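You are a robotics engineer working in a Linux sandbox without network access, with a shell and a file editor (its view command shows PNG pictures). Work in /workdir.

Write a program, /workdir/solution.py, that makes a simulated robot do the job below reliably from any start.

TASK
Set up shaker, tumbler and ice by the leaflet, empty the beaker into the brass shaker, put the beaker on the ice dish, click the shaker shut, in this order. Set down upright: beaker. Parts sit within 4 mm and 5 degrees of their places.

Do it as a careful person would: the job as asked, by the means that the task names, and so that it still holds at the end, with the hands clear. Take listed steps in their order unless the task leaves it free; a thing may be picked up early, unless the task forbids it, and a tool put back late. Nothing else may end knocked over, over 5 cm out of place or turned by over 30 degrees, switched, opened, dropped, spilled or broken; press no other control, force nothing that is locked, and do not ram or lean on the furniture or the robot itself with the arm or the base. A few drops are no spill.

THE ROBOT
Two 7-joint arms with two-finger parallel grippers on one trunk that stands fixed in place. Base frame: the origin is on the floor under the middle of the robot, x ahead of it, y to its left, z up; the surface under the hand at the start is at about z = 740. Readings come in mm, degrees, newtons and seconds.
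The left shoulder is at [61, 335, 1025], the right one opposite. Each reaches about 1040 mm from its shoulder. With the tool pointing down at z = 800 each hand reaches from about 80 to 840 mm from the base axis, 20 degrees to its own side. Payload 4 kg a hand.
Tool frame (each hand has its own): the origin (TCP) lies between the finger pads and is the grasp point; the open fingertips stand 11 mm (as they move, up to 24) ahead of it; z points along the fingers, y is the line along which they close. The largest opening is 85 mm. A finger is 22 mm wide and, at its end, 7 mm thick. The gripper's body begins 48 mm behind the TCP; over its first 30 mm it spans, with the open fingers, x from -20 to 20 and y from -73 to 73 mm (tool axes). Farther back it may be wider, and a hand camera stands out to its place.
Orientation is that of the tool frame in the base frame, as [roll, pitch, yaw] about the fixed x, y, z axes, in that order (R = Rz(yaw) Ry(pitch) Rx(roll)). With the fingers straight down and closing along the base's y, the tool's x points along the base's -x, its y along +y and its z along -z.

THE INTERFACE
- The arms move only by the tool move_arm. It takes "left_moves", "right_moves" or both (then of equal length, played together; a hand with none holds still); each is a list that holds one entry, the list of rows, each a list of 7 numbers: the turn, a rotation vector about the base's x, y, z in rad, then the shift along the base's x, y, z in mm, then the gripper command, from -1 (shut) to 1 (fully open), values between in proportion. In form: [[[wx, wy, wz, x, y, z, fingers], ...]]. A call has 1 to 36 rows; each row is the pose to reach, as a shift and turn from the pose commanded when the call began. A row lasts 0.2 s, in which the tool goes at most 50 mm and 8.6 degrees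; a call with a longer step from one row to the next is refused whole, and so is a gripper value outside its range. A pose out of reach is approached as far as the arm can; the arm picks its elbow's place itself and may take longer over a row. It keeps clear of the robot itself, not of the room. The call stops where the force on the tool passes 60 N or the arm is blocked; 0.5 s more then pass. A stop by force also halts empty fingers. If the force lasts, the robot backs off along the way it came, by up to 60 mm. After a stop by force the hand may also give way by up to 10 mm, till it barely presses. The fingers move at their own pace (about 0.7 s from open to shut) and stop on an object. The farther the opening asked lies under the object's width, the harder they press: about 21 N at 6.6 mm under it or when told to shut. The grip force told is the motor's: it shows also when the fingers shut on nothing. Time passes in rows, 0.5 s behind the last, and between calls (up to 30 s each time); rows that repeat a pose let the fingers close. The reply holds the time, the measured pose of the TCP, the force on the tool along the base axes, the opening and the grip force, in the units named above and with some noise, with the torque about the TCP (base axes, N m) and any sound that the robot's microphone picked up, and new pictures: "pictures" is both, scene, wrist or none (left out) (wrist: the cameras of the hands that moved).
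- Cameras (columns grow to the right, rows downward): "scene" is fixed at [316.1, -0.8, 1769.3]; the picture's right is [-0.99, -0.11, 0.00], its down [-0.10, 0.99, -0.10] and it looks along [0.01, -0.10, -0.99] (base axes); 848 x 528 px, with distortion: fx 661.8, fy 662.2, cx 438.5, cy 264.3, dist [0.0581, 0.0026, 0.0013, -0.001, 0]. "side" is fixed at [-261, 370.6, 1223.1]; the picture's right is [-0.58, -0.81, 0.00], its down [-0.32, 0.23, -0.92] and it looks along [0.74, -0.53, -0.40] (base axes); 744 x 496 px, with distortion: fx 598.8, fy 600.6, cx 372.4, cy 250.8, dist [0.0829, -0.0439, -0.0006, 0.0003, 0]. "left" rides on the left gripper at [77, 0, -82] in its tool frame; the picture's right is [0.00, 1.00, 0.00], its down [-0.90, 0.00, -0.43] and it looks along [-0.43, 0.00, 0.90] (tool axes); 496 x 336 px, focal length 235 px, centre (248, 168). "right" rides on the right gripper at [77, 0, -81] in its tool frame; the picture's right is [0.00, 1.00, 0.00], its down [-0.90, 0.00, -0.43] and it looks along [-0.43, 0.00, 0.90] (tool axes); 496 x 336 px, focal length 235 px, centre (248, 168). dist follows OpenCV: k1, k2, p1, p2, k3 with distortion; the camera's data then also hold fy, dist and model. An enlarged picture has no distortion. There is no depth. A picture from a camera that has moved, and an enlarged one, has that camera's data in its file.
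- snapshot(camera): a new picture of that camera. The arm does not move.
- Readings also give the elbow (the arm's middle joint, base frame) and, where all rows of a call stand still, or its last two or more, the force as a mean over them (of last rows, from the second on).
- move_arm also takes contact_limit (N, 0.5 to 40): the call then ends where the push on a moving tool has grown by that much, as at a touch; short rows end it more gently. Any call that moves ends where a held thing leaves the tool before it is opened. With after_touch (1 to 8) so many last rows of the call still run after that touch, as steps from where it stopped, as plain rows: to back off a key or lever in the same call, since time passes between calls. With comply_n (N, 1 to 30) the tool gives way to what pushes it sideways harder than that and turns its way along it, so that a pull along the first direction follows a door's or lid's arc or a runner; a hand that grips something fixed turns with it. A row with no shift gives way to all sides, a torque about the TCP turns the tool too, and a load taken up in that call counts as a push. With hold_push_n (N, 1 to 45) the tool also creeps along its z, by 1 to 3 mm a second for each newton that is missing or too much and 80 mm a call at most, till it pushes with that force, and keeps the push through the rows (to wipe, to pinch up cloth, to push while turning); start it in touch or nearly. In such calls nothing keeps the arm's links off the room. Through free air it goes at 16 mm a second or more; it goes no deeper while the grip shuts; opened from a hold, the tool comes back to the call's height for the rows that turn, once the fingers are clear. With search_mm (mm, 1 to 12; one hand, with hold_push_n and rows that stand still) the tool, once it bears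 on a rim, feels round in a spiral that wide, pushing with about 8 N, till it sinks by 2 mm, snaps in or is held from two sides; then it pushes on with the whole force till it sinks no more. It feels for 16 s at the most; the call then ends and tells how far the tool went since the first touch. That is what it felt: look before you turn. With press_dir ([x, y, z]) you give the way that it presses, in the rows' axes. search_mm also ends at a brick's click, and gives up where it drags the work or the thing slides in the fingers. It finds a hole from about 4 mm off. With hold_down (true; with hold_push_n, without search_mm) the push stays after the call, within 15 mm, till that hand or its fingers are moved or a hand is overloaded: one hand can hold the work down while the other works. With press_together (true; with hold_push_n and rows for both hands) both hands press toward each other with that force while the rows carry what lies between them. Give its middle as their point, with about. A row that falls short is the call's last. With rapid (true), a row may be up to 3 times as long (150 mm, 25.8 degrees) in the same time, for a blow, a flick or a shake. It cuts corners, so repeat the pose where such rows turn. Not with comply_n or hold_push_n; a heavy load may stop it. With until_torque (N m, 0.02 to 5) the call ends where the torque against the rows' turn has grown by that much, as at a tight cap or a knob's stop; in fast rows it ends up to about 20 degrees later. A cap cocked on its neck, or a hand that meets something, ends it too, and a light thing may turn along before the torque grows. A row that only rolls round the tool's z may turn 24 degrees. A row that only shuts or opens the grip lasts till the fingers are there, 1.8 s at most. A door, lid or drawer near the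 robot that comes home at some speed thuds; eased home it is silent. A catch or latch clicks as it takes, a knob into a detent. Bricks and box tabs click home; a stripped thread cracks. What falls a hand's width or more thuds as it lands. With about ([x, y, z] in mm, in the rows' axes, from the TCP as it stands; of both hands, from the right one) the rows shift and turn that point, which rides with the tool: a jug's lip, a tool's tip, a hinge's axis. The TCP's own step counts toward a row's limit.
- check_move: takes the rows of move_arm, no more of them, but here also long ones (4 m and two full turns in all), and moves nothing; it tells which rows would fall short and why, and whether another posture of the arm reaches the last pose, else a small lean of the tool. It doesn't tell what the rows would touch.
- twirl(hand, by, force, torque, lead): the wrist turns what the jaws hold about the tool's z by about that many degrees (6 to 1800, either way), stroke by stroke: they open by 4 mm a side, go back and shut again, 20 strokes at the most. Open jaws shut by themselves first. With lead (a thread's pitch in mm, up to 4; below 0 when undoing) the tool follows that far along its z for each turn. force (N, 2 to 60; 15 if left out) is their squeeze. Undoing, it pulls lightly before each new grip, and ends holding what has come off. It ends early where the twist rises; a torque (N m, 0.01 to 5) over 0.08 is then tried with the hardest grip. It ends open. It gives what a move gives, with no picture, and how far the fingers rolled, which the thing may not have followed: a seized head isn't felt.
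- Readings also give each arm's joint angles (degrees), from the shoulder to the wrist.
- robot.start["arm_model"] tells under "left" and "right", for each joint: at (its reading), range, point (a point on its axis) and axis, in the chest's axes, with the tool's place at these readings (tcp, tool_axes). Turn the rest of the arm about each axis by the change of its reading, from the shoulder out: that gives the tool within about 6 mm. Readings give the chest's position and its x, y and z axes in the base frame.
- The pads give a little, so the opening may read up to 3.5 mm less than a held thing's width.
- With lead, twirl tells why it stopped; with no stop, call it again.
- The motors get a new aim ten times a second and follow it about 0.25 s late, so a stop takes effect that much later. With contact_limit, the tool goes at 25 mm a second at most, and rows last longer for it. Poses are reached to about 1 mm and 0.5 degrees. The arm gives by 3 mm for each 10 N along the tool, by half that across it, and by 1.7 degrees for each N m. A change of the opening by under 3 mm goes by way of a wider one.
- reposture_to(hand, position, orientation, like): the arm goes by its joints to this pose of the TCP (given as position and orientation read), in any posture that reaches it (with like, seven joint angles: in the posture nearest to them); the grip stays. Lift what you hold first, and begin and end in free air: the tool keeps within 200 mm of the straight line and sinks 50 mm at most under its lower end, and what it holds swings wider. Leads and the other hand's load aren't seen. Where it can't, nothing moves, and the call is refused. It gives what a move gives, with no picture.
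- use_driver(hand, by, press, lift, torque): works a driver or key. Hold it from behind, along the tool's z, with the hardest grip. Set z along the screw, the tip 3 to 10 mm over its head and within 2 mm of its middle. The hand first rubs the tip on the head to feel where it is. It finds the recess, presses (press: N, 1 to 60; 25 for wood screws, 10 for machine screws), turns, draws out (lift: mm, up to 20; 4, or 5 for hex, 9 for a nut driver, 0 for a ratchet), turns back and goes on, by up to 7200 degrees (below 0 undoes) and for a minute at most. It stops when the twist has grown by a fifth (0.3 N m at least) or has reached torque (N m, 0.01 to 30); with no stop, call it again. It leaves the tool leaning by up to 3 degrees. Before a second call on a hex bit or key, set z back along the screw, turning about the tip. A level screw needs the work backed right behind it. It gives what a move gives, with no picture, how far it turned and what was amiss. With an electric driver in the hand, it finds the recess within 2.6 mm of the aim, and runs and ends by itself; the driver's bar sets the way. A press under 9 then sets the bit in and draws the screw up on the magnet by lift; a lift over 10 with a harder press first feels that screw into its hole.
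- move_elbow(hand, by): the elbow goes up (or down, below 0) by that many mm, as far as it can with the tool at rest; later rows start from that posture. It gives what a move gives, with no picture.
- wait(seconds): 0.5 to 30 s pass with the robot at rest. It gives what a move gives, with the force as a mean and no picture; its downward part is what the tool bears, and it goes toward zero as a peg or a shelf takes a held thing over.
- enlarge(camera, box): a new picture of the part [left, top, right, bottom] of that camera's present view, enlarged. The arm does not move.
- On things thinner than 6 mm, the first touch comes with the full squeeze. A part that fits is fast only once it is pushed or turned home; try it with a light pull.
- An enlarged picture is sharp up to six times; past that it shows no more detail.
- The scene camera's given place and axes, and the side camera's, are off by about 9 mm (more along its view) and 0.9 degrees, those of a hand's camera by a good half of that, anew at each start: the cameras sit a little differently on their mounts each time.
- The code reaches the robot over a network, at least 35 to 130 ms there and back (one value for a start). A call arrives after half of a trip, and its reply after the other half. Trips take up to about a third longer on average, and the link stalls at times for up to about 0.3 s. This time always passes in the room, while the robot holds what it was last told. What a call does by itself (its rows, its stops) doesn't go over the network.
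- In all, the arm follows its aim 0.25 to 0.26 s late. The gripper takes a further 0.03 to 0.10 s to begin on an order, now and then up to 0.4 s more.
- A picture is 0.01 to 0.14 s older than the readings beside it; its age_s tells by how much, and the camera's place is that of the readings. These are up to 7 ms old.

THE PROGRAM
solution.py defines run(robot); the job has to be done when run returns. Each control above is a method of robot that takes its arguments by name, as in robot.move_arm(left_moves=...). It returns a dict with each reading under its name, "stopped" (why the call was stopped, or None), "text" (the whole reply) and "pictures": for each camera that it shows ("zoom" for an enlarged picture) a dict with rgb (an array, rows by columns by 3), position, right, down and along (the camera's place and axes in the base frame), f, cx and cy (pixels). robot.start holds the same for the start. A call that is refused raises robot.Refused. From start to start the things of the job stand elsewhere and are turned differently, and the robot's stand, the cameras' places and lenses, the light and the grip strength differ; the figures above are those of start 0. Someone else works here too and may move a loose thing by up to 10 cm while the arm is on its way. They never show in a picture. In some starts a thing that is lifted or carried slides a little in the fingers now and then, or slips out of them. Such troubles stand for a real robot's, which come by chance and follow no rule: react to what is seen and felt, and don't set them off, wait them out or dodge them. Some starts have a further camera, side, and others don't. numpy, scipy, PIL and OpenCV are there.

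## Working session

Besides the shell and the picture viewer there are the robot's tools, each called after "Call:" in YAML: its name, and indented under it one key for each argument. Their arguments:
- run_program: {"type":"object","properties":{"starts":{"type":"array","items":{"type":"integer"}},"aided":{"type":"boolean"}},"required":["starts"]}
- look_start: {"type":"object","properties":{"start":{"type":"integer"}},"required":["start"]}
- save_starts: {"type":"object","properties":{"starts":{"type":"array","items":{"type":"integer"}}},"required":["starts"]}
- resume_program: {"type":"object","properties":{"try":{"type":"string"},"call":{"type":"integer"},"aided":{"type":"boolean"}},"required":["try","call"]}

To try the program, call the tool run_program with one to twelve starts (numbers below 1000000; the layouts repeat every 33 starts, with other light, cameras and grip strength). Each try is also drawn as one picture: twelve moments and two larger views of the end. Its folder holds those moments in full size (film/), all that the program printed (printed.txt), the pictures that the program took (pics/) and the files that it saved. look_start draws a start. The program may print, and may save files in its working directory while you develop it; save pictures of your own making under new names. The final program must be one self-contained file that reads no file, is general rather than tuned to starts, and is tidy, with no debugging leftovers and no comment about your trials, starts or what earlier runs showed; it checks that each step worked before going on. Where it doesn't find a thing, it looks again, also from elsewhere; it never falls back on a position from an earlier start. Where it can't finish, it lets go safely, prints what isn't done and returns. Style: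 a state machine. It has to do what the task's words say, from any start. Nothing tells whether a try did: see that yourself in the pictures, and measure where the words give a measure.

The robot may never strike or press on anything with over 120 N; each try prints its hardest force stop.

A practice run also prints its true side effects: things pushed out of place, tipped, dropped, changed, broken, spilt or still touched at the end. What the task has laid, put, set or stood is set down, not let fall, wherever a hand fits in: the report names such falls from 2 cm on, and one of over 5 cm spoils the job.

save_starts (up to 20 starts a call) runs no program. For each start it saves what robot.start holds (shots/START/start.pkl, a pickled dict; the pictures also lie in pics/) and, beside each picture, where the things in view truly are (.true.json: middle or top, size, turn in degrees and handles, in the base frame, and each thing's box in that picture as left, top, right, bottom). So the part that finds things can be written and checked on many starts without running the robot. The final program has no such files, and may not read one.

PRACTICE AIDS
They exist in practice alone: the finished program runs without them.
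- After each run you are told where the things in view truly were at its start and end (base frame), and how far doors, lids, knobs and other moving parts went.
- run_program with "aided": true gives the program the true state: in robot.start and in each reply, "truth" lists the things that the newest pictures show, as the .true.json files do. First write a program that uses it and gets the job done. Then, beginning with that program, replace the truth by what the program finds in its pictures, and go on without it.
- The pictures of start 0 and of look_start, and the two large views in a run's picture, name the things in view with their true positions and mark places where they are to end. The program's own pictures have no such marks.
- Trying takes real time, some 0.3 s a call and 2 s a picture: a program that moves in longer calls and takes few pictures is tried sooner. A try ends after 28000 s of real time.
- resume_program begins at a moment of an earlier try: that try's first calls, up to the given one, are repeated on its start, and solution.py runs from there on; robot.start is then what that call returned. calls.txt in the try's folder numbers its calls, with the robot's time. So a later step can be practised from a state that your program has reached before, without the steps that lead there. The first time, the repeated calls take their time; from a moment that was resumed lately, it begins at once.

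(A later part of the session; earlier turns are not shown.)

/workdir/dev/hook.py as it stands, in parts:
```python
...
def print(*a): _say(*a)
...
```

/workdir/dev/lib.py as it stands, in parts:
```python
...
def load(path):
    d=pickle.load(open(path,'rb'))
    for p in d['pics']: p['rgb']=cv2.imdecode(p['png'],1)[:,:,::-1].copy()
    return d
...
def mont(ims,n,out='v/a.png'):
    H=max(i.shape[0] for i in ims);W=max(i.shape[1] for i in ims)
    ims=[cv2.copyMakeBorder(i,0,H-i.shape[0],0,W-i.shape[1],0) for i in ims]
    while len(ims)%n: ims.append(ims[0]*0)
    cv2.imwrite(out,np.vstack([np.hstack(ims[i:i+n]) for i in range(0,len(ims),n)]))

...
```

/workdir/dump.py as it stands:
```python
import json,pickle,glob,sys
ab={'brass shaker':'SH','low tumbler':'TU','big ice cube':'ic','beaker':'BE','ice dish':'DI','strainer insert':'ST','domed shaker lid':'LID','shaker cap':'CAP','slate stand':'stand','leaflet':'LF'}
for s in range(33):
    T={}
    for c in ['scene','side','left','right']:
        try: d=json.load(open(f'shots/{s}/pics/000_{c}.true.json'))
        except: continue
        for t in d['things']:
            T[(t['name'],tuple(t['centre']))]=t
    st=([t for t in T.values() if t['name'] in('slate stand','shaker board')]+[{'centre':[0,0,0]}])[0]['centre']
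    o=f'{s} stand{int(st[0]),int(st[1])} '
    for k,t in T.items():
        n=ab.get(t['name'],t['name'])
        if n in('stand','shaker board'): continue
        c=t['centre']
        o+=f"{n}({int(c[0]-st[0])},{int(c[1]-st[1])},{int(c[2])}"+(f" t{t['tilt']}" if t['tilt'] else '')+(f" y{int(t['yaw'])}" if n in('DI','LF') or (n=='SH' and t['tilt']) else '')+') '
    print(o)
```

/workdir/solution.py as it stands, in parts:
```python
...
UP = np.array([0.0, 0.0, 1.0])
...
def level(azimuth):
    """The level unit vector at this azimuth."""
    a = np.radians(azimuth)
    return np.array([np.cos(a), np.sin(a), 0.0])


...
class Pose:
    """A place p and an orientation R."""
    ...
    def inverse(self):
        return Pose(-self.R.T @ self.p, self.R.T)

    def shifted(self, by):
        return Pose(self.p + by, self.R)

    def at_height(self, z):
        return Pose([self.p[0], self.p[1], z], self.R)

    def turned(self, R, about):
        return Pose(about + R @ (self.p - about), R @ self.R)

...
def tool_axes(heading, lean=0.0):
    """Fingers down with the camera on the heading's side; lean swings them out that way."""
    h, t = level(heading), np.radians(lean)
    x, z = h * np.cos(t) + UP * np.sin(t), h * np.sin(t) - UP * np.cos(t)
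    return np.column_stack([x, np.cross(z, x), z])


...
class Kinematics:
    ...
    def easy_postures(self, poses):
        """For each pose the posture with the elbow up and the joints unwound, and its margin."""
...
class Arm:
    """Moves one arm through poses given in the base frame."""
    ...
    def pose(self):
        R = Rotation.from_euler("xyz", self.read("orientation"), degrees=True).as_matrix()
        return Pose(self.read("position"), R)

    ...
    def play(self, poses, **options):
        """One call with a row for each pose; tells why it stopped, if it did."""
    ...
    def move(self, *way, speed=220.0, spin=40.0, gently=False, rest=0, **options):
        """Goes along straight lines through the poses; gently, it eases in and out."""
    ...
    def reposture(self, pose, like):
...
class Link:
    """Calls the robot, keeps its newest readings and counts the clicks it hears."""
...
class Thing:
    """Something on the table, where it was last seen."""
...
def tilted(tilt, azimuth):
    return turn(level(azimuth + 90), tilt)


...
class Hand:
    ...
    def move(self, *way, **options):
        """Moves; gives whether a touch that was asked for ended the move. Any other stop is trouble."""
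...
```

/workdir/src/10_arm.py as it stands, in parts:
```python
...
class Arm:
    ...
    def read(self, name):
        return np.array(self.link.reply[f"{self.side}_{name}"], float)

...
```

```bash
cd /workdir && ls runs; ls runs/011_start9 runs/011_start33; ls runs/011_start9/pics | wc -l; cat runs/011_start9/log.txt; df -h /workdir | tail -1
```

```text
003_start31
004_start31
005_start21
006_start30
006_start6
007_start33
007_start45
007_start56
007_start63
008_start7
010_start23
011_start33
011_start9
runs/011_start33:
calls.txt
film
film.png
log.pkl
log.txt
pics
printed.txt
solution.py

runs/011_start9:
calls.txt
film
film.png
log.pkl
log.txt
pics
printed.txt
solution.py
182
   check: left hand would fall short: row 8, 9, 10 (row 8: joint 6, 7 at its end (1 is at the shoulder); short by 21.0 mm and 132.0 degrees; another posture of 
   reposture left
   check: right hand would fall short: row 7, 8, 9, 10 (row 7: joint 6, 7 at its end (1 is at the shoulder); short by 8.0 mm and 90.0 degrees; another posture o
   reposture right
calib right [3.9 2.2 3.9] [-0.2 -0.4  0.2] [418.2 -69.7 750. ] 90.08
   reposture right
calib left [ 0.9 -6.9 -4.8] [-0.4  0.4 -0.5] [418.1 -69.1 750. ] 90.08
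[87s #81] stock stand 1.00 [418. -69. 760.] t0 | leaflet 0.60 [683. -26. 806.] t0 | dish 0.82 [356. 158. 755.] t0 | shaker 0.54 [463.  93. 809.] t0 | beaker 0.64 [506. 236. 805.] t0 | lid 0.57 [ 280. -141.  773.] t8 | strainer 0.67 [ 371. -267.  763.] t0 | tumbler 0.69 [ 493. -240.  785.] t0 | cap 0.55 [ 388. -447.  752.] t0 | cube 1 0.57 [355.  96. 773.] t0 | cube 2 0.49 [355. 220. 773.] t0 | cube 3 0.49 [355. 159. 773.] t0
[116s #90] ice [(0.56, 'err[0.2 0.7 0.5] t0/0 y0'), (0.51, 'err[-0.1  0.7  0.5] t0/0 y-1'), (0.51, 'err[0.3 1.3 0.5] t0/0 y-1')]
[122s #92] choose shaker right grip [ 4.3 -4.3 79.5] head -45 lean 60
  #95 hover True 0.46 moved [ 1.1 -1.9  0. ] err[ 1.1 -0.7  0. ] t0/0
  #102 held 0.56 w77.7 prior err[ 1.  -1.   0.1] t0/0 fit err[ 0.4 -0.4  0.2] t1/0
   #105 stopped in row 8 (right hand): TOUCH's line, as far along as t [] [424.1 -25.7 837.9] [-0.2 -0.5 -0.6] 77.7
  #105 down [1.4 0.2 0.6] head -45
   reposture right
[166s #114]  check 0.46 off [ 1.5 -0.5  0. ] err[-0.4  0.4 -0.2] t0/0 free 0.51 err[-2.2 -0.7  1.1] t2/0
Done: the shaker in the large well
[166s #114] choose tumbler right grip [ 0.  0. 47.] head -240 lean 0
  #117 hover True 0.72 moved [-0.5  0.5 -0. ] err[-0.2  0.6 -0.5] t0/0
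  #124 held 0.69 w63.8 prior err[ 0.2  0.2 -1.6] t0/1 fit err[ 0.5 -0.2 -0. ] t0/1
   #127 stopped in row 8 (right hand): TOUCH's line, as far along as t [] [ 417.8 -122.6  804.2] [ 0.4  0.  -1.6] 63.8
  #127 down [-0.   0.2  1. ] head -240
   reposture right
[207s #136]  check 0.77 off [ 0.2 -0.1 -0. ] err[ 0.3 -0.2 -0.7] t0/0 free 0.80 err[ 0.3 -0.3 -1.2] t1/0
Done: the tumbler in the small well
[207s #136] choose cube 1 right grip [ 0.  0. 47.] head -91 lean 0
  #139 hover True 0.75 moved [ 0.4 -1.1  0. ] err[ 0.5 -0.4  0.5] t0/0 y-0
  #146 held 0.73 w36.7 prior err[-0.5 -0.7  0.4] t0/0 y0 fit err[ 0.1 -1.4 -1.1] t1/0 y0
  #149 down [ 0.3  1.2 -0.8] head -90
[234s #154]  check 0.60 off [-0.1  3.9  0. ] err[-0.5  0.3 -0.2] t0/0 y0 free 0.65 err[ 0.2 -1.   6.4] t4/0 y0
Done: the first cube in the shaker
[239s #156] choose cube 3 left grip [ 0.  0. 47.] head -267 lean 0
  #159 hover True 0.61 moved [-0.2 -1.3 -0. ] err[0.1 0.  0.5] t0/0 y1
  #166 held 0.71 w36.4 prior err[-0.5 -1.4  2.5] t0/0 y-0 fit err[-0.6  0.3 -1.8] t1/0 y-0
  #169 down [0.9 0.4 1.7] head -270
[266s #174]  check 0.63 off [1.2 3.5 0. ] err[ 0.7  0.9 -0.2] t0/0 y1 free 0.74 err[1.1 1.4 7. ] t3/0 y1
Done: the second cube in the shaker
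[266s #174] choose cube 2 left grip [ 0.  0. 47.] head 86 lean 0
  #177 hover True 0.65 moved [ 0.  -0.9 -0. ] err[-0.1 -0.1  0.5] t0/0 y0
  #184 held 0.78 w36.6 prior err[-0.2 -0.4 -1.3] t0/0 y-0 fit err[-0.4 -0.2  0.4] t2/0 y-0
  #187 down [-1.   0.1 -1. ] head -270
[291s #192]  check 0.63 off [-1.3  0.1  0. ] err[0.1 0.9 0.3] t0/0 y0 free 0.69 err[ 0.1 -0.5  8.3] t5/0 y1
Done: the third cube in the tumbler
Done: the ice dish lying level
[291s #192] choose beaker left grip [ 0.  0. 62.] head 75 lean 65
  #195 hover True 0.73 moved [ 1.   0.3 -0. ] err[ 0.5  1.1 -0.5] t0/0
  #200 held 0.70 w54.7 prior err[ 0.2  1.8 -2.9] t0/0 fit err[ 0.4  0.3 -1.5] t1/0
  pour (5.00020470444008, -10, 28)
  #204 held 0.69 w54.7 prior err[ 0.4  0.9 -1.1] t1/1 fit err[-0.   1.4 -1.8] t1/1
  #209 held 0.73 w54.7 prior err[ 0.2  1.  -2. ] t0/0 fit err[ 0.2  1.4 -1.7] t0/0
  #212 held 0.72 w54.7 prior err[ 0.5  1.8 -1.8] t0/0 fit err[ 0.   1.5 -1.6] t0/0
   #215 stopped in row 9 (left hand): TOUCH's line, as far along as th [] [355.8 157.  814. ] [0.1 0.1 0.6] 54.7
  #215 down [-0.5 -1.9 -0.9] head 75
   reposture left
   reposture left
[378s #225]  check 0.70 off [-0.6 -2.2 -0. ] err[ 0.1  0.8 -0.5] t0/0 free 0.75 err[ 0.2  0.7 -1.6] t0/0
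Done: the beaker emptied into the shaker and stood on the dish
[384s #227] choose strainer right grip [ 0.  0. 35.] head -165 lean 0
  #230 hover True 0.69 moved [-0.5 -0.4 -0. ] err[-0.1 -0.1  0.5] t0/0
  #237 held 0.70 w15.6 prior err[-0.7 -0.7  0.2] t0/0 fit err[ 0.  -0.4  0.3] t0/0
   #240 stopped in row 9 (right hand): TOUCH's line, as far along as t [] [419.2 -21.7 903.3] [-0.4  0.3  0.7] 15.6
  #240 down [0.4 0.2 0.1] head -165
   reposture right
[421s #249]  check 0.75 off [1.2 0.3 0. ] err[ 0.7 -0.3 -0.2] t0/0 free 0.76 err[ 0.7 -0.4 -0. ] t0/0
Done: the strainer in the shaker
[421s #249] choose lid right grip [ 0.  0. 62.] head -105 lean 8
  #252 hover True 0.57 moved [ 0.9 -0.7 -0. ] err[ 0.3 -0.7 -2.3] t8/8
  #259 held 0.61 w39.2 prior err[-0.4 -1.9 -1.8] t0/0 fit err[ 0.2 -0.8 -2.1] t0/0
   #262 stopped in row 9 (right hand): TOUCH's line, as far along as t [] [419.  -23.1 929.3] [ 0.1 -0.9 -0.1] 39.2
   #263 stopped in row 12 (right hand): TOUCH's line, as far along as  ['heard: snap'] [419.1 -22.8 928.1] [ 0.1 -0.6  0.3] 39.2
  #264 down [ 0.3  0.  -1. ] head -105
   reposture right
[466s #273]  check 0.47 off [ 0.5  0.2 -0. ] err[ 0.1 -0.4 -0.2] t0/0 free 0.60 err[ 0.3  0.1 -2.2] t0/0
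Done: the lid clicked on
[466s #273] choose cap right grip [ 0.  0. 32.] head -105 lean 0
  #276 hover True 0.54 moved [ 0.1 -0.6 -0. ] err[ 0.5 -0.9  0. ] t0/0
  #283 held 0.70 w46.6 prior err[0.2 0.4 0.3] t0/1 fit err[-0.4 -2.7 -2.8] t0/1
   #286 stopped in row 10 (right hand): TOUCH's line, as far along as  [] [420.4 -18.3 941.8] [ 0.3 -0.8  0.5] 46.6
   #287  ['heard: snap'] [420.9 -17.7 938.1] [-1.5 -2.6 12. ] 46.6
  #288 down [ 0.   1.2 -3.6] head -105
[504s #296]  check 0.51 off [ 0.7  0.7 -0. ] err[ 0.8  0.3 -0.2] t0/0 free 0.55 err[ 0.7  0.6 -1.7] t1/0
Done: the cap clicked on
The job is done.
/dev/vda        252G  1.8G   80G   3% /
```

View /workdir/start0/pics/000_scene.png

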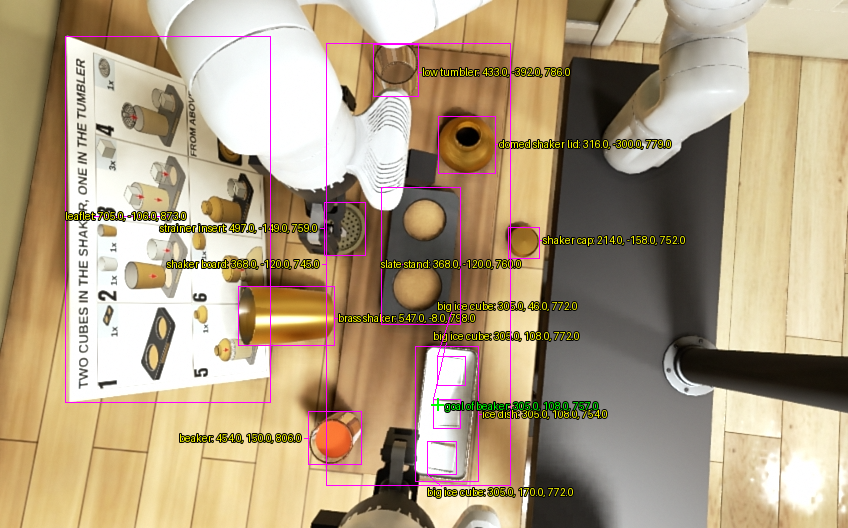

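View /workdir/runs/011_start9/film.png

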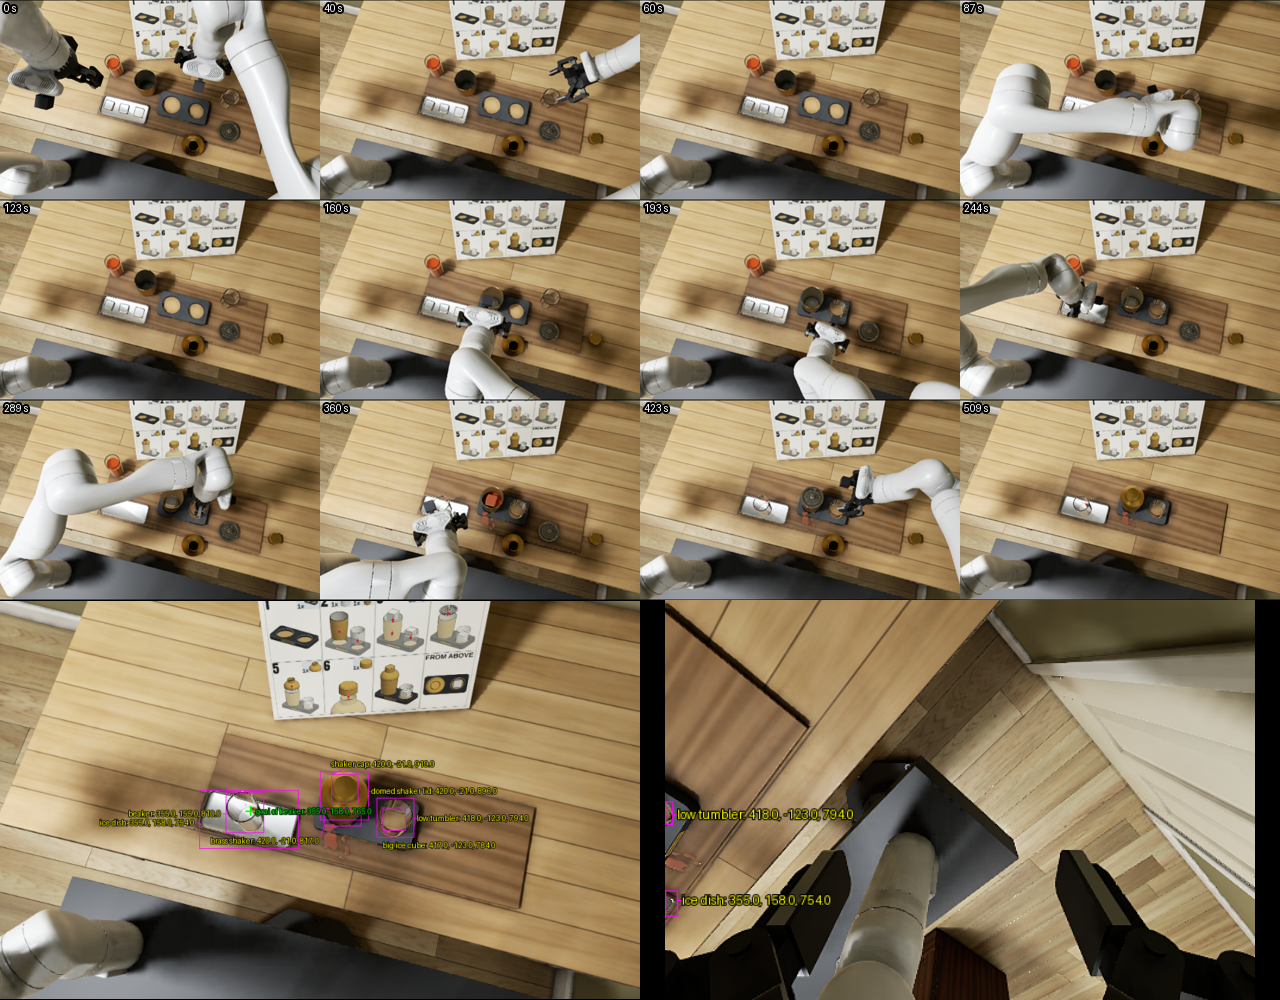

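```bash
cd /workdir && sed -n 190,218p runs/011_start9/calls.txt | cut -c1-220; ls runs/011_start9/film; ls runs/011_start9/pics | tail -60 | tr '\n' ' '; cat runs/011_start9/printed.txt; python3 dump.py | cut -c1-230
```

```text
190 289.1 s check_move
191 291.1 s move_arm
192 291.2 s enlarge
193 292.8 s check_move
194 296.6 s move_arm
195 296.7 s enlarge
196 297.8 s move_arm
197 300.8 s move_arm
198 302.6 s move_arm
199 304.0 s move_arm
200 304.1 s enlarge
201 305.3 s check_move
202 305.5 s check_move
203 310.1 s move_arm
204 310.3 s enlarge
205 314.2 s move_arm
206 322.0 s move_arm
207 328.7 s move_arm
208 334.9 s move_arm
209 335.1 s enlarge
210 335.4 s check_move
211 338.1 s move_arm
212 338.2 s enlarge
213 339.3 s move_arm
214 340.6 s move_arm
215 343.0 s move_arm
216 344.2 s move_arm
217 346.3 s move_arm
218 348.3 s move_arm
00_0s.png
01_40s.png
02_60s.png
03_87s.png
04_123s.png
05_160s.png
06_193s.png
07_244s.png
08_289s.png
09_360s.png
10_423s.png
11_509s.png
153_zoom.json 153_zoom.png 158_zoom.json 158_zoom.png 161_zoom.json 161_zoom.png 169_zoom.json 169_zoom.png 178_zoom.json 178_zoom.png 184_zoom.json 184_zoom.png 191_zoom.json 191_zoom.png 200_zoom.json 200_zoom.png 203_zoom.json 203_zoom.png 211_zoom.json 211_zoom.png 220_zoom.json 220_zoom.png 223_zoom.json 223_zoom.png 228_zoom.json 228_zoom.png 233_zoom.json 233_zoom.png 239_zoom.json 239_zoom.png 242_zoom.json 242_zoom.png 253_zoom.json 253_zoom.png 257_zoom.json 257_zoom.png 263_zoom.json 263_zoom.png 270_zoom.json 270_zoom.png 279_zoom.json 279_zoom.png 283_zoom.json 283_zoom.png 287_zoom.json 287_zoom.png 294_zoom.json 294_zoom.png 305_zoom.json 305_zoom.png 309_zoom.json 309_zoom.png 313_zoom.json 313_zoom.png 320_zoom.json 320_zoom.png 331_zoom.json 331_zoom.png 334_zoom.json 334_zoom.png The job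 is done. real 521
0 stand(368, -120) SH(179,112,798 t57 y24) TU(65,-272,786) ic(-63,290,772) ic(-63,228,772) ic(-63,166,772) BE(86,270,806) DI(-63,228,754 y-90) ST(129,-29,759 t10) LID(-52,-180,779) CAP(-154,-38,752) LF(337,14,873 y-80) 
1 stand(518, -70) SH(146,183,799) TU(103,-26,786) ic(-63,290,772) ic(-63,228,772) ic(-63,166,772) BE(81,364,796) DI(-63,228,754 y-90) ST(68,-363,759 t9) LID(-116,-208,777 t11) CAP(-101,-336,757 t15) 
2 stand(368, -70) SH(96,206,809) TU(-21,-162,786) ic(-63,290,772) ic(-63,228,772) ic(-63,166,772) BE(33,361,796) DI(-63,228,754 y-90) ST(96,-322,763) LID(143,-36,774 t7) CAP(-42,-345,758 t16) LF(316,7,873 y-91) 
3 stand(468, -70) SH(177,196,777 t87 y-90) TU(126,-159,782 t14) ic(-63,290,772) ic(-63,228,772) ic(-63,166,772) BE(28,305,806) DI(-63,228,754 y-90) ST(54,-322,763) LID(-142,-90,774 t7) CAP(-118,-263,758 t18) 
4 stand(518, -70) SH(71,197,809) TU(144,-124,776) ic(-63,290,772) ic(-63,228,772) ic(-63,166,772) BE(119,357,796) DI(-63,228,754 y-90) ST(-147,-296,753) LID(-145,16,774 t7) CAP(12,-177,762) 
5 stand(418, -70) SH(201,213,777 t87 y106) TU(155,-200,776) ic(-63,290,772) ic(-63,228,772) ic(-63,166,772) BE(69,328,806) DI(-63,228,754 y-90) ST(125,-342,759 t11) LID(126,-87,776 t9) CAP(-4,-329,762) 
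6 stand(518, -70) SH(145,111,799) TU(129,-167,781 t12) ic(-63,291,768) ic(-66,249,768) ic(-77,198,772) BE(95,312,806) DI(-54,186,754 y12) ST(-71,-377,753) LID(135,-35,775 t8) CAP(148,-283,752) 
7 stand(468, -20) SH(83,169,809) TU(128,-90,782 t13) ic(-63,290,768) ic(-63,228,768) ic(-70,176,772) BE(94,299,806) DI(-87,165,754 y-176) ST(43,-316,763) LID(-4,-169,779) CAP(-90,-32,762) 
8 stand(418, -20) SH(48,180,809) TU(60,-243,786) ic(-63,290,768) ic(-63,228,768) ic(-63,166,768) BE(8,282,806) DI(-76,387,744 y173) ST(150,-93,753) LID(-127,-312,775 t8) CAP(-28,-323,762) 
9 stand(418, -70) SH(45,162,809) TU(75,-170,786) ic(-63,290,772) ic(-63,228,772) ic(-63,166,772) BE(88,305,806) DI(-63,228,754 y-90) ST(-47,-197,763) LID(-137,-71,775 t8) CAP(-30,-377,752) LF(316,69,873 y-72) 
10 stand(0, 0) SH(566,110,809) TU(655,-175,776) ic(455,220,772) ic(455,158,772) ic(455,96,772) BE(549,199,806) DI(455,158,754 y-90) ST(620,-413,761 t13) LID(394,-193,776 t10) CAP(507,-236,762) 
11 stand(0, 0) SH(660,181,799) TU(654,-140,776) ic(455,270,772) ic(455,208,772) ic(455,146,772) BE(559,307,806) DI(455,208,754 y-90) ST(522,-322,763) LID(378,-104,775 t8) CAP(396,-350,757 t14) 
12 stand(418, -170) SH(101,209,809) TU(142,-149,776) ic(-65,290,776 t14) ic(-65,228,776 t13) ic(-60,167,777) BE(9,382,796) DI(-93,259,754 y-90) ST(-53,-368,754 t2) LID(-141,-267,775 t7) CAP(15,-285,762) LF(327,-17,873 y-89) 
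13 stand(418, -20) SH(139,198,804 t11 y-102) TU(104,-125,786) ic(-63,290,772) ic(-63,228,772) ic(-63,166,772) BE(21,328,806) DI(-63,228,754 y-90) ST(96,-237,763) LID(-52,-180,779) CAP(-87,0,762) 
14 stand(468, -20) SH(133,99,804 t13 y-105) TU(156,-114,776) ic(-64,293,768) ic(-62,244,772) ic(-63,166,768) BE(146,277,796) DI(-37,234,754 y-173) ST(55,-367,754 t2) LID(-89,-287,779) CAP(78,-241,762) LF(315,-40,873 y-89) 
15 stand(518, -70) SH(74,210,809) TU(137,-72,776) ic(-63,290,772) ic(-63,228,772) ic(-63,166,772) BE(50,390,796) DI(-63,228,754 y-90) ST(-103,-314,763) LID(136,55,775 t8) CAP(156,-184,752) 
16 stand(0, 0) SH(684,-87,777 t87 y-98) TU(656,-154,781 t10) ic(455,170,768) ic(455,108,768) ic(455,46,768) BE(607,174,806) DI(522,77,754 y-88) ST(483,-493,753) LID(389,-141,776 t9) CAP(657,-350,752) 
17 stand(468, -120) SH(80,192,809) TU(121,-164,783 t16) ic(-64,292,776 t11) ic(-60,202,768 t90) ic(-63,165,768) BE(100,371,796) DI(-43,334,754 y-82) ST(117,-49,761 t14) LID(47,-367,774 t7) CAP(-149,-299,752) 
18 stand(0, 0) SH(561,45,803 t10 y39) TU(570,-235,776) ic(355,220,772) ic(355,158,772) ic(355,96,772) BE(484,236,806) DI(355,158,754 y-90) ST(478,-363,763) LID(442,-235,779) CAP(269,-215,752) 
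19 stand(468, -70) SH(135,186,804 t12 y177) TU(120,-57,783 t17) ic(-63,290,772) ic(-63,228,772) ic(-63,166,772) BE(61,325,806) DI(-63,228,754 y-90) ST(93,-290,763) LID(-144,-150,774 t7) CAP(-77,-360,752) 
20 stand(518, -170) SH(47,195,809) TU(129,-99,781 t13) ic(-63,290,772) ic(-63,228,772) ic(-63,166,772) BE(24,372,796) DI(-63,228,754 y-90) ST(38,-371,753) LID(-52,-180,779) CAP(-120,-274,758 t16) 
21 stand(468, -70) SH(140,98,804 t10 y-164) TU(125,-92,782 t14) ic(-63,290,772) ic(-63,228,772) ic(-63,166,772) BE(24,296,806) DI(-63,228,754 y-90) ST(86,-346,760 t12) LID(-135,-129,775 t8) CAP(-114,-4,759 t21) 
22 stand(0, 0) SH(592,204,802 t48 y-139) TU(540,-73,783 t15) ic(355,320,772) ic(355,258,772) ic(355,196,772) BE(470,405,796) DI(355,258,754 y-90) ST(282,-168,759 t9) LID(356,-337,774 t7) CAP(285,-53,752) 
23 stand(468, -120) SH(48,180,809) TU(104,-81,786) ic(-38,287,768 t90) ic(-33,235,768 t90) ic(-63,166,768) BE(50,358,796) DI(-119,211,752 t9 y84) ST(102,-244,763) LID(-33,-347,776 t10) CAP(-120,-51,758 t16) 
24 stand(0, 0) SH(602,100,804 t12 y-66) TU(593,-250,782 t14) ic(469,298,758) ic(336,192,772) ic(412,134,772) BE(616,198,796) DI(375,166,754 y-46) ST(602,-365,759 t10) LID(399,-297,779) CAP(350,-77,758 t18) 
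25 stand(468, -120) SH(166,101,777 t87 y84) TU(-47,-154,786) ic(-63,290,772) ic(-63,228,772) ic(-63,166,772) BE(139,309,796) DI(-63,228,754 y-90) ST(82,-339,762 t15) LID(-134,25,775 t8) CAP(142,-82,752) 
26 stand(368, 30) SH(150,157,799) TU(125,-40,782 t14) ic(-64,290,776 t13) ic(-64,228,776 t13) ic(-24,192,772) BE(91,297,806) DI(-36,241,754 y-89) ST(44,-339,761 t15) LID(-138,-150,775 t8) CAP(136,-164,752) 
27 stand(518, -70) SH(75,176,809) TU(123,-86,782 t15) ic(-63,290,772) ic(-63,228,772) ic(-63,166,772) BE(133,311,796) DI(-63,228,754 y-90) ST(59,-375,753) LID(130,50,776 t9) CAP(50,-221,762) 
28 stand(468, -70) SH(67,186,809) TU(126,-165,782 t14) ic(-63,290,772) ic(-48,232,772) ic(-64,167,776 t12) BE(141,293,796) DI(-45,239,754 y97) ST(96,-308,763) LID(-138,-73,775 t8) CAP(-65,-339,759 t21) 
29 stand(418, -170) SH(194,172,777 t87 y116) TU(98,-88,786) ic(-62,294,768) ic(-60,254,768) ic(-55,195,772) BE(94,323,806) DI(-76,188,754 y-5) ST(35,-345,760 t13) LID(-138,-154,775 t8) CAP(-121,-55,758 t16) 
30 stand(0, 0) SH(799,102,796 t62 y87) TU(748,-45,781 t12) ic(555,270,772) ic(555,208,772) ic(555,146,772) BE(716,275,806) DI(555,208,754 y-90) ST(760,-289,754 t2) LID(480,-304,775 t8) CAP(645,-392,752) 
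31 stand(368, -20) SH(42,206,809) TU(78,-171,786) ic(-63,290,772) ic(-63,228,772) ic(-63,166,772) BE(47,380,796) DI(-63,228,754 y-90) ST(-22,-367,754 t2) LID(-135,-36,775 t8) CAP(91,-284,762) 
32 stand(0, 0) SH(723,69,777 t87 y89) TU(648,-182,781 t12) ic(455,170,772) ic(455,108,772) ic(455,46,772) BE(615,245,796) DI(455,108,754 y-90) ST(395,-173,760 t12) LID(604,-337,779) CAP(435,-393,762) 
```

```bash
cd /workdir && cat > /tmp/a.py <<'E'
exec(open('/workdir/dev/lib.py').read())
L=pickle.load(open('runs/011_start9/log.pkl','rb'))
for i in (203,204,205,206,207,208):
    n,k,r=L['log'][i-1]; print(i,n,r.get('left_position'),r.get('left_orientation'),r.get('left_wrist_force'))
    if i in(204,208): print(r['text'][:900]); print([t for t in r.get('truth',[]) if t['name'] in('beaker','brass shaker')])
print(L['log'][203][2].keys())
ims=[cv2.resize(cv2.imread(f'runs/011_start9/pics/{n}_zoom.png'),(496,336)) for n in (211,220,223,228,242,253)]
mont(ims,3)
E
python3 /tmp/a.py; cat dev/x4.py | head -50
```

```text
203 move_arm [373.1, -11.7, 990.1] [179.4, -64.9, -99.5] [-1.0, 0.4, -3.0]
204 enlarge None None None
1.17 times; it has an f, cx and cy of its own
[{'name': 'brass shaker', 'centre': [420.0, -22.0, 817.0], 'size': [82.0, 82.0, 118.0], 'yaw': 3.0, 'tilt': 0, 'foot_top_z': [758.0, 876.0]}, {'name': 'beaker', 'centre': [373.0, -14.0, 986.0], 'size': [58.0, 58.0, 112.0], 'yaw': -46.0, 'tilt': 1, 'foot_top_z': [929.0, 1042.0]}]
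205 move_arm [350.0, -7.9, 929.7] [118.7, -46.4, -47.2] [-0.3, 0.2, -2.6]
206 move_arm [352.7, -7.6, 943.7] [91.2, -2.9, -34.9] [-0.3, -0.3, -1.4]
207 move_arm [370.5, -11.5, 964.0] [79.1, 21.8, -37.0] [0.2, -0.5, -1.3]
208 move_arm [374.3, -12.0, 990.9] [-179.0, -65.1, -100.9] [0.9, -0.1, -1.7]
clock: 334.9
left_position: [374.3, -12.0, 990.9]
left_orientation: [-179.0, -65.1, -100.9]
left_wrist_force: [0.9, -0.1, -1.7]
left_moment: [0.0, 0.04, -0.01]
left_grip_width: 54.7
left_grasp_force: 21.8
left_joint angles: [-35.3, 60.4, -78.3, 118.3, -12.3, 22.4, 90.4]
left_elbow: [349.6, 549.6, 1236.4]
right_position: [158.8, -556.8, 1079.1]
right_orientation: [180.0, -0.3, -44.8]
right_wrist_force: [-0.2, 0.7, -0.3]
right_moment: [-0.01, 0.01, 0.01]
right_grip_width: 85.5
right_grasp_force: 0.1
right_joint angles: [13.8, -24.1, 53.6, 109.6, 19.3, 85.3, -9.1]
right_elbow: [-98.2, -378.6, 1411.0]
left joints allow a turn about the tool's z of: [160.0, -320.0]
chest position: [-0.1, -0.1, 1024.7]
chest axes: [[1.0, 0.0, 0.0], [0.0, 1.0, 0.0], [0.0, 0.0, 1.0]]
[{'name': 'brass shaker', 'centre': [420.0, -22.0, 817.0], 'size': [82.0, 82.0, 118.0], 'yaw': 3.0, 'tilt': 0, 'foot_top_z': [758.0, 876.0]}, {'name': 'beaker', 'centre': [374.0, -14.0, 987.0], 'size': [58.0, 58.0, 112.0], 'yaw': -46.0, 'tilt': 0, 'foot_top_z': [931.0, 1043.0]}]
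dict_keys(['stopped', 'text', '1.17 times; it has an f, cx and cy of its own', 'truth', 'pictures'])
def run(robot):
    L=Link(robot); l,r=Arm(L,'left'),Arm(L,'right')
    def side(a,X,rad,tag):
        rep=robot.snapshot(camera=a.side); zoom_on(robot,a,rep['pictures'][a.side],X,rad,tag)
        print(tag,[(t['name'],t['centre'],t['tilt']) for t in rep['truth'] if np.linalg.norm(np.array(t['centre'][:2])-X[:2])<60])
    def info(a,tag): print(tag,a.pose.p,a.width,a.read('grasp_force'),a.force,a.read('moment'),L.reply['stopped'],[x for x in L.reply['text'].split('\n') if 'sound' in x.lower() or 'heard' in x.lower()])
    A=np.array([468.4,28,757.5])
    travel(r,Pose([470,-330,1000],tool_axes(90,75)))
    for hd,op in((90,85),(90,37),(90,0),(0,85)):
        travel(l,Pose([470,40,1000],tool_axes(hd))); l.set_fingers(op); l.move(l.aim,rest=2)
        rep=robot.snapshot(camera='right'); keep(f'hand{hd}_{op}',l,robot.enlarge(camera='right',box=[166,0,330,111]),'zoom')
    travel(r,Pose([470,-300,900],tool_axes(90,75)))
    # shaker by the rim
    R=tool_axes(0); rim=np.array([551,149,868.])+R[:,1]*-39.5
    l.set_fingers(30); travel(l,Pose(rim+[0,0,60],R)); l.move(Pose(rim-[0,0,12],R),speed=80); l.set_fingers(0); info(l,'pinch')
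    l.move(l.aim.shifted([0,0,90]),rest=3); info(l,'lift')
    off=np.array([551,149,750.])-(rim-[0,0,12])
    l.move(Pose(A-off+[0,0,90],R),rest=3); side(r,A+[0,0,150],80,'shaker')
    l.move(Pose(A-off+[0,0,8],R),rest=1); l.move(Pose(A-off-[0,0,6],R),contact_limit=4); info(l,'set')
    l.set_fingers(25); l.move(l.aim.shifted([0,0,70])); side(r,A+[0,0,60],80,'shaker_set')
    # cube
    for c in ([405,270,768.],[405,208,768.]):
        c=np.array(c); R=tool_axes(90) if c[1]<250 else tool_axes(-90)
        l.set_fingers(55); travel(l,Pose(c+[0,0,180],R)); l.move(Pose(c+[0,0,22],R),rest=1); l.set_fingers(30); info(l,'cube')
        l.move(Pose(c+[0,0,180],R)); R=tool_axes(90) if c[1]<250 else tool_axes(-90)
        l.move(Pose(A+[0,0,190],R),rest=2); side(r,A+[0,0,200],60,'cube')
        l.move(Pose(A+[0,0,120],R)); l.move(Pose(A+[0,0,35],R),contact_limit=3); info(l,'cube in'); side(r,A+[0,0,130],70,'cube_in')
        l.move(l.aim.shifted([0,0,4])); l.set_fingers(43); info(l,'rel'); l.move(Pose(A+[0,0,200],R),rest=1);side(r,A+[0,0,60],80,'cube_rel')
    travel(l,Pose([470,330,1000],tool_axes(-90,75))); travel(l,Pose([470,330,900],tool_axes(-90,75)))
    travel(r,Pose([500,-300,1000],tool_axes(0)))
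    R=tool_axes(0)
    for name,c,h,op,seat in(('strainer',[511,-336,750.],27+6,40,110),('lid',[464,-189,750.],58+3,65,106),('cap',[378,-52,750.],24+3,70,150)):
        c=np.array(c); r.set_fingers(op); r.move(Pose(c+[0,0,280],R)); r.move(Pose(c+[0,0,h],R),rest=1); r.set_fingers(0); info(r,name)
        r.move(Pose(c+[0,0,280],R)); r.move(Pose(A+[0,0,seat+h+50],R),rest=3); info(r,'over'); side(l,A+[0,0,seat+60],50,name)
        r.move(Pose(A+[0,0,seat+h-15],R),contact_limit=3); info(r,'touch'); side(l,A+[0,0,seat+10],50,name+'_touch')
        if name!='strainer':
            for k in range(7):
                r.move(r.aim.shifted([0,0,-2.5]),rest=2); info(r,'push')
                if r.force[2]>35: break
        r.set_fingers(op); r.move(r.aim.at_height(1030),rest=1); side(l,A+[0,0,seat+10],50,name+'_done')
    pickle.dump({'pics':DATA},open('data.pkl','wb'))
```

View /workdir/v/a.png

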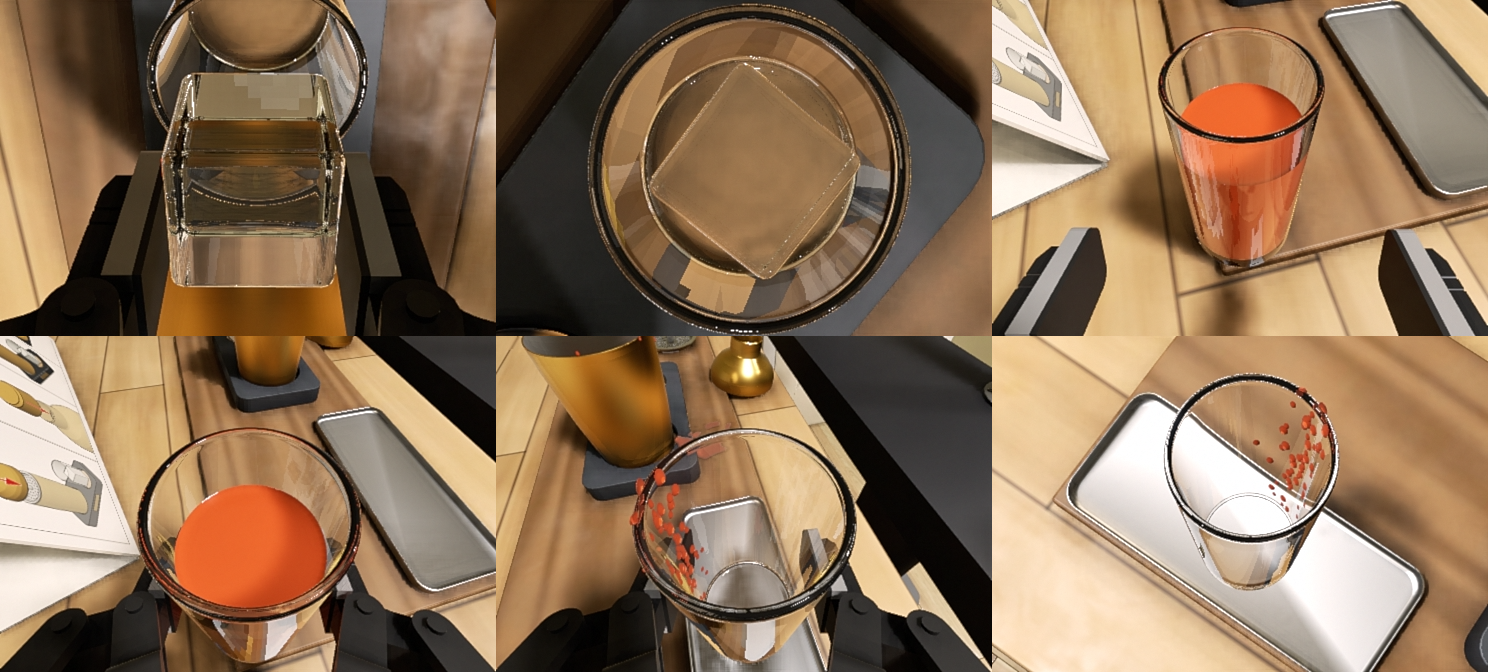

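```bash
cd /workdir && cat > dev/xp.py <<'E'

# ---- pour experiment
np.set_printoptions(precision=1, suppress=True, linewidth=200)
def run(robot):
    class R:
        Refused=robot.Refused
        start={**START,**robot.start}
        def __getattr__(s,n): return getattr(robot,n)
    L=Link(R()); l,r=Arm(L,'left'),Arm(L,'right'); l.opening=0
    shaker=Thing('shaker',Pose([420,-22,758])); beaker=Pose([373,-14,930]); held=Thing('beaker',l.pose.inverse()@beaker)
    ahead=level(-10); mouth=shaker.pose(UP*118)
    def at(tip):
        t=np.radians(max(tip,1)); inset=INSET(tip)
        over=np.clip((GAP+inset*np.cos(t))/np.sin(t),LOW,136)
        lip=mouth+(inset-41)*ahead+over*UP
        return Pose(lip-29*ahead-111*UP).turned(tilted(tip,-10),lip)@held.pose.inverse()
    eye=Pose([400,-260,900],tool_axes(90,70))
    r.reposture(eye.at_height(1050),r.kinematics.easy_postures([eye.at_height(1050)])[0][0]); r.move(eye)
    ims=[]
    def shot(t=''):
        p=robot.enlarge(camera='right',box=[148,60,348,260])['pictures']['zoom']['rgb']
        im=np.ascontiguousarray(cv2.resize(p,(340,340))[:,:,::-1]); cv2.putText(im,t,(3,18),0,.6,(255,0,0),2); ims.append(im)
    def weigh():
        return robot.wait(seconds=2)['left_wrist_force']
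    l.move(*[at(t) for t in (0,14,27,FIRST)],speed=80,spin=15,gently=True); shot('start')
    for tips in CALLS:
        print(l.play([at(t) for t in tips],**OPT),l.force)
        shot(str(tips[-1]))
    l.move(*[at(t) for t in (103,90,75,60,48,38,27,14,0)],speed=120,spin=25,gently=True)
    l.move(l.aim.shifted([0,200,0]))
    p=robot.enlarge(camera='scene',box=BOX)['pictures']['zoom']['rgb']; ims.append(cv2.resize(p,(340,340))[:,:,::-1])
    r.move(Pose([270,-130,960],tool_axes(45,20))); p=robot.snapshot(camera='right')['pictures']['right']['rgb']; ims.append(cv2.resize(p,(340,340))[:,:,::-1])
    while len(ims)%4: ims.append(ims[0]*0)
    cv2.imwrite('m.png',np.vstack([np.hstack(ims[i:i+4]) for i in range(0,len(ims),4)]))
E
cat > dev/mkp.py <<'E'
import pickle,sys,glob,numpy as np
L=pickle.load(open('/workdir/runs/011_start9/log.pkl','rb'))
S={k:(v.tolist() if hasattr(v,'tolist') else v) for k,v in L['start'].items() if k in('arm_model','chest position')}
src=''.join(open(f).read() for f in sorted(glob.glob('/workdir/src/*.py')))
open('/workdir/solution.py','w').write(src+f'\nSTART={S!r}\nBOX=[340,180,560,380];OPT={{}};GAP=9;LOW=12;FIRST=38\nINSET=lambda t:25\n'+sys.argv[1]+'\n'+open('/workdir/dev/xp.py').read())
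E
python3 dev/mkp.py "CALLS=[list(np.arange(a+1.4,a+7.1,1.4)) for a in range(38,90,7)]+[list(range(96,116,2))]" && python3 -c "import ast;ast.parse(open('/workdir/solution.py').read())"
```

```text
(no output)
```

Call:
resume_program:
  try: "011_start9"
  call: 203
  aided: true

```text
start 9: the program crashed; ended at 326 s after 11 calls; force stops 2, the hardest at 75 N; side effects: cobbler beaker is still touched; picture: runs/012_start9/film.png
truly, at the start (base frame, mm): brass shaker middle [463.0, 92.0, 809.0], turned 2.0 degrees; low tumbler middle [493.0, -240.0, 786.0], turned 171.0 degrees; big ice cube middle [355.0, 220.0, 772.0], turned -3.0 degrees; big ice cube middle [355.0, 158.0, 772.0], turned 4.0 degrees; big ice cube middle [355.0, 96.0, 772.0], turned -1.0 degrees; beaker middle [506.0, 235.0, 806.0], turned -52.0 degrees; ice dish middle [355.0, 158.0, 754.0], turned -90.0 degrees; strainer insert middle [371.0, -267.0, 763.0], turned -127.0 degrees; domed shaker lid middle [281.0, -141.0, 775.0], turned -81.0 degrees; shaker cap middle [388.0, -447.0, 752.0], turned 100.0 degrees; slate stand middle [418.0, -70.0, 760.0], turned -90.0 degrees; shaker board middle [418.0, -70.0, 745.0], turned -90.0 degrees; leaflet middle [734.0, -1.0, 873.0], turned -72.0 degrees
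truly, at the end (base frame, mm): brass shaker middle [419.0, -24.0, 817.0], turned 5.0 degrees; low tumbler middle [418.0, -123.0, 794.0], turned 172.0 degrees; big ice cube middle [418.0, -125.0, 784.0], turned -1.0 degrees; big ice cube middle [417.0, -27.0, 817.0], turned 5.0 degrees; big ice cube middle [418.0, -23.0, 780.0], turned 4.0 degrees; beaker middle [347.0, -7.0, 910.0], turned -58.0 degrees; ice dish middle [355.0, 158.0, 754.0], turned -90.0 degrees; strainer insert middle [371.0, -267.0, 763.0], turned -127.0 degrees; domed shaker lid middle [281.0, -141.0, 775.0], turned -81.0 degrees; shaker cap middle [388.0, -447.0, 752.0], turned 100.0 degrees; slate stand middle [418.0, -70.0, 760.0], turned -90.0 degrees; shaker board middle [418.0, -70.0, 745.0], turned -90.0 degrees; leaflet middle [734.0, -1.0, 873.0], turned -72.0 degrees
stopped in row 5 (left hand): the force on the tool passed its limit at 61 N (the readings are from after the stop); the commanded pose is now the measured one [ 0.3 -0.3 -3.9]
the arm fell short [ 3.1  7.9 34.6]
stopped in row 2 (left hand): the force on the tool passed its limit at 75 N (the readings are from after the stop); the commanded pose is now the measured one [ 0.3  1.  -3.7]
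Traceback (most recent call last):
  File "solution.py", line 1851, in run
    print(l.play([at(t) for t in tips],**OPT),l.force)
          ~~~~~~^^^^^^^^^^^^^^^^^^^^^^^^^^^^^
  File "solution.py", line 252, in play
    stopped = self.link.call("move_arm", **self.rows(poses), **options)["stopped"]
              ~~~~~~~~~~~~~~^^^^^^^^^^^^^^^^^^^^^^^^^^^^^^^^^^^^^^^^^^^
  File "solution.py", line 301, in call
    reply = getattr(self.robot, name)(**arguments)
Refused: row 1 steps farther than a row can; nothing moved
```

```bash
cd /workdir && python3 dev/mkp.py "GAP=28;LOW=28;CALLS=[list(np.arange(a+1.4,a+7.1,1.4)) for a in range(38,90,7)]+[list(range(96,116,2))]" && python3 -c "import ast;ast.parse(open('/workdir/solution.py').read())"
```

```text
(no output)
```

Call:
resume_program:
  try: "011_start9"
  call: 203
  aided: true

```text
start 9: the program ran to its end; ended at 348 s after 27 calls; force stops 0; side effects: spilled 7 ml or g; cobbler beaker is still touched; something was spilt; picture: runs/013_start9/film.png
truly, at the start (base frame, mm): brass shaker middle [463.0, 92.0, 809.0], turned 2.0 degrees; low tumbler middle [493.0, -240.0, 786.0], turned 171.0 degrees; big ice cube middle [355.0, 220.0, 772.0], turned -3.0 degrees; big ice cube middle [355.0, 158.0, 772.0], turned 4.0 degrees; big ice cube middle [355.0, 96.0, 772.0], turned -1.0 degrees; beaker middle [506.0, 235.0, 806.0], turned -52.0 degrees; ice dish middle [355.0, 158.0, 754.0], turned -90.0 degrees; strainer insert middle [371.0, -267.0, 763.0], turned -127.0 degrees; domed shaker lid middle [281.0, -141.0, 775.0], turned -81.0 degrees; shaker cap middle [388.0, -447.0, 752.0], turned 100.0 degrees; slate stand middle [418.0, -70.0, 760.0], turned -90.0 degrees;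 shaker board middle [418.0, -70.0, 745.0], turned -90.0 degrees; leaflet middle [734.0, -1.0, 873.0], turned -72.0 degrees
truly, at the end (base frame, mm): brass shaker middle [420.0, -22.0, 817.0], turned 3.0 degrees; low tumbler middle [418.0, -123.0, 794.0], turned 172.0 degrees; big ice cube middle [418.0, -125.0, 784.0], turned -1.0 degrees; big ice cube middle [420.0, -21.0, 817.0], turned 0.0 degrees; beaker middle [376.0, 188.0, 951.0], turned -44.0 degrees; ice dish middle [355.0, 158.0, 754.0], turned -90.0 degrees; strainer insert middle [371.0, -267.0, 763.0], turned -127.0 degrees; domed shaker lid middle [281.0, -141.0, 775.0], turned -81.0 degrees; shaker cap middle [388.0, -447.0, 752.0], turned 100.0 degrees; slate stand middle [418.0, -70.0, 760.0], turned -90.0 degrees; shaker board middle [418.0, -70.0, 745.0], turned -90.0 degrees; leaflet middle [734.0, -1.0, 873.0], turned -72.0 degrees
None [-0.1  1.  -2.8]
None [ 0.2 -0.7 -3. ]
None [ 0.   0.1 -2.9]
None [-0.1  0.1 -3.5]
None [-1.   0.1 -1. ]
None [-1.4  0.6 -1.4]
None [-0.2  0.1 -2.3]
None [-0.7 -0.3 -2.6]
None [-0.1 -0.3 -1.4]
```

View /workdir/runs/013_start9/m.png

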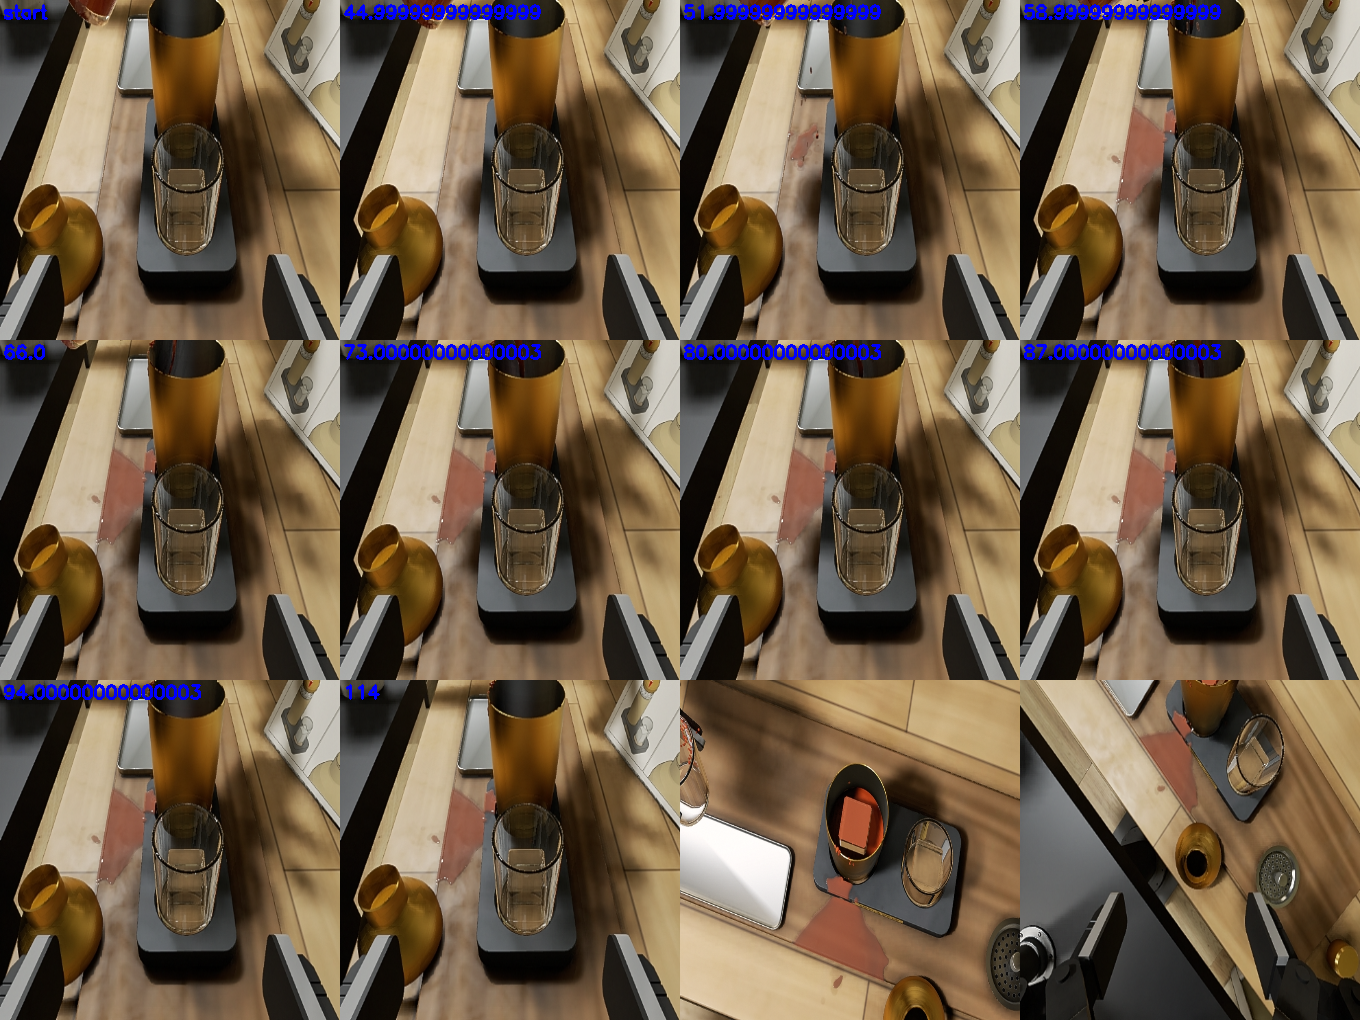

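```bash
cd /workdir && sed -i 's/box=\[148,60,348,260\]/box=[148,0,348,200]/; s/eye=Pose(\[400,-260,900\],tool_axes(90,70))/eye=Pose([400,-260,900],tool_axes(90,95))/' dev/xp.py && python3 dev/mkp.py "GAP=28;LOW=28;CALLS=[list(range(42,116,4))+[115]*8]"
```

```text
(no output)
```

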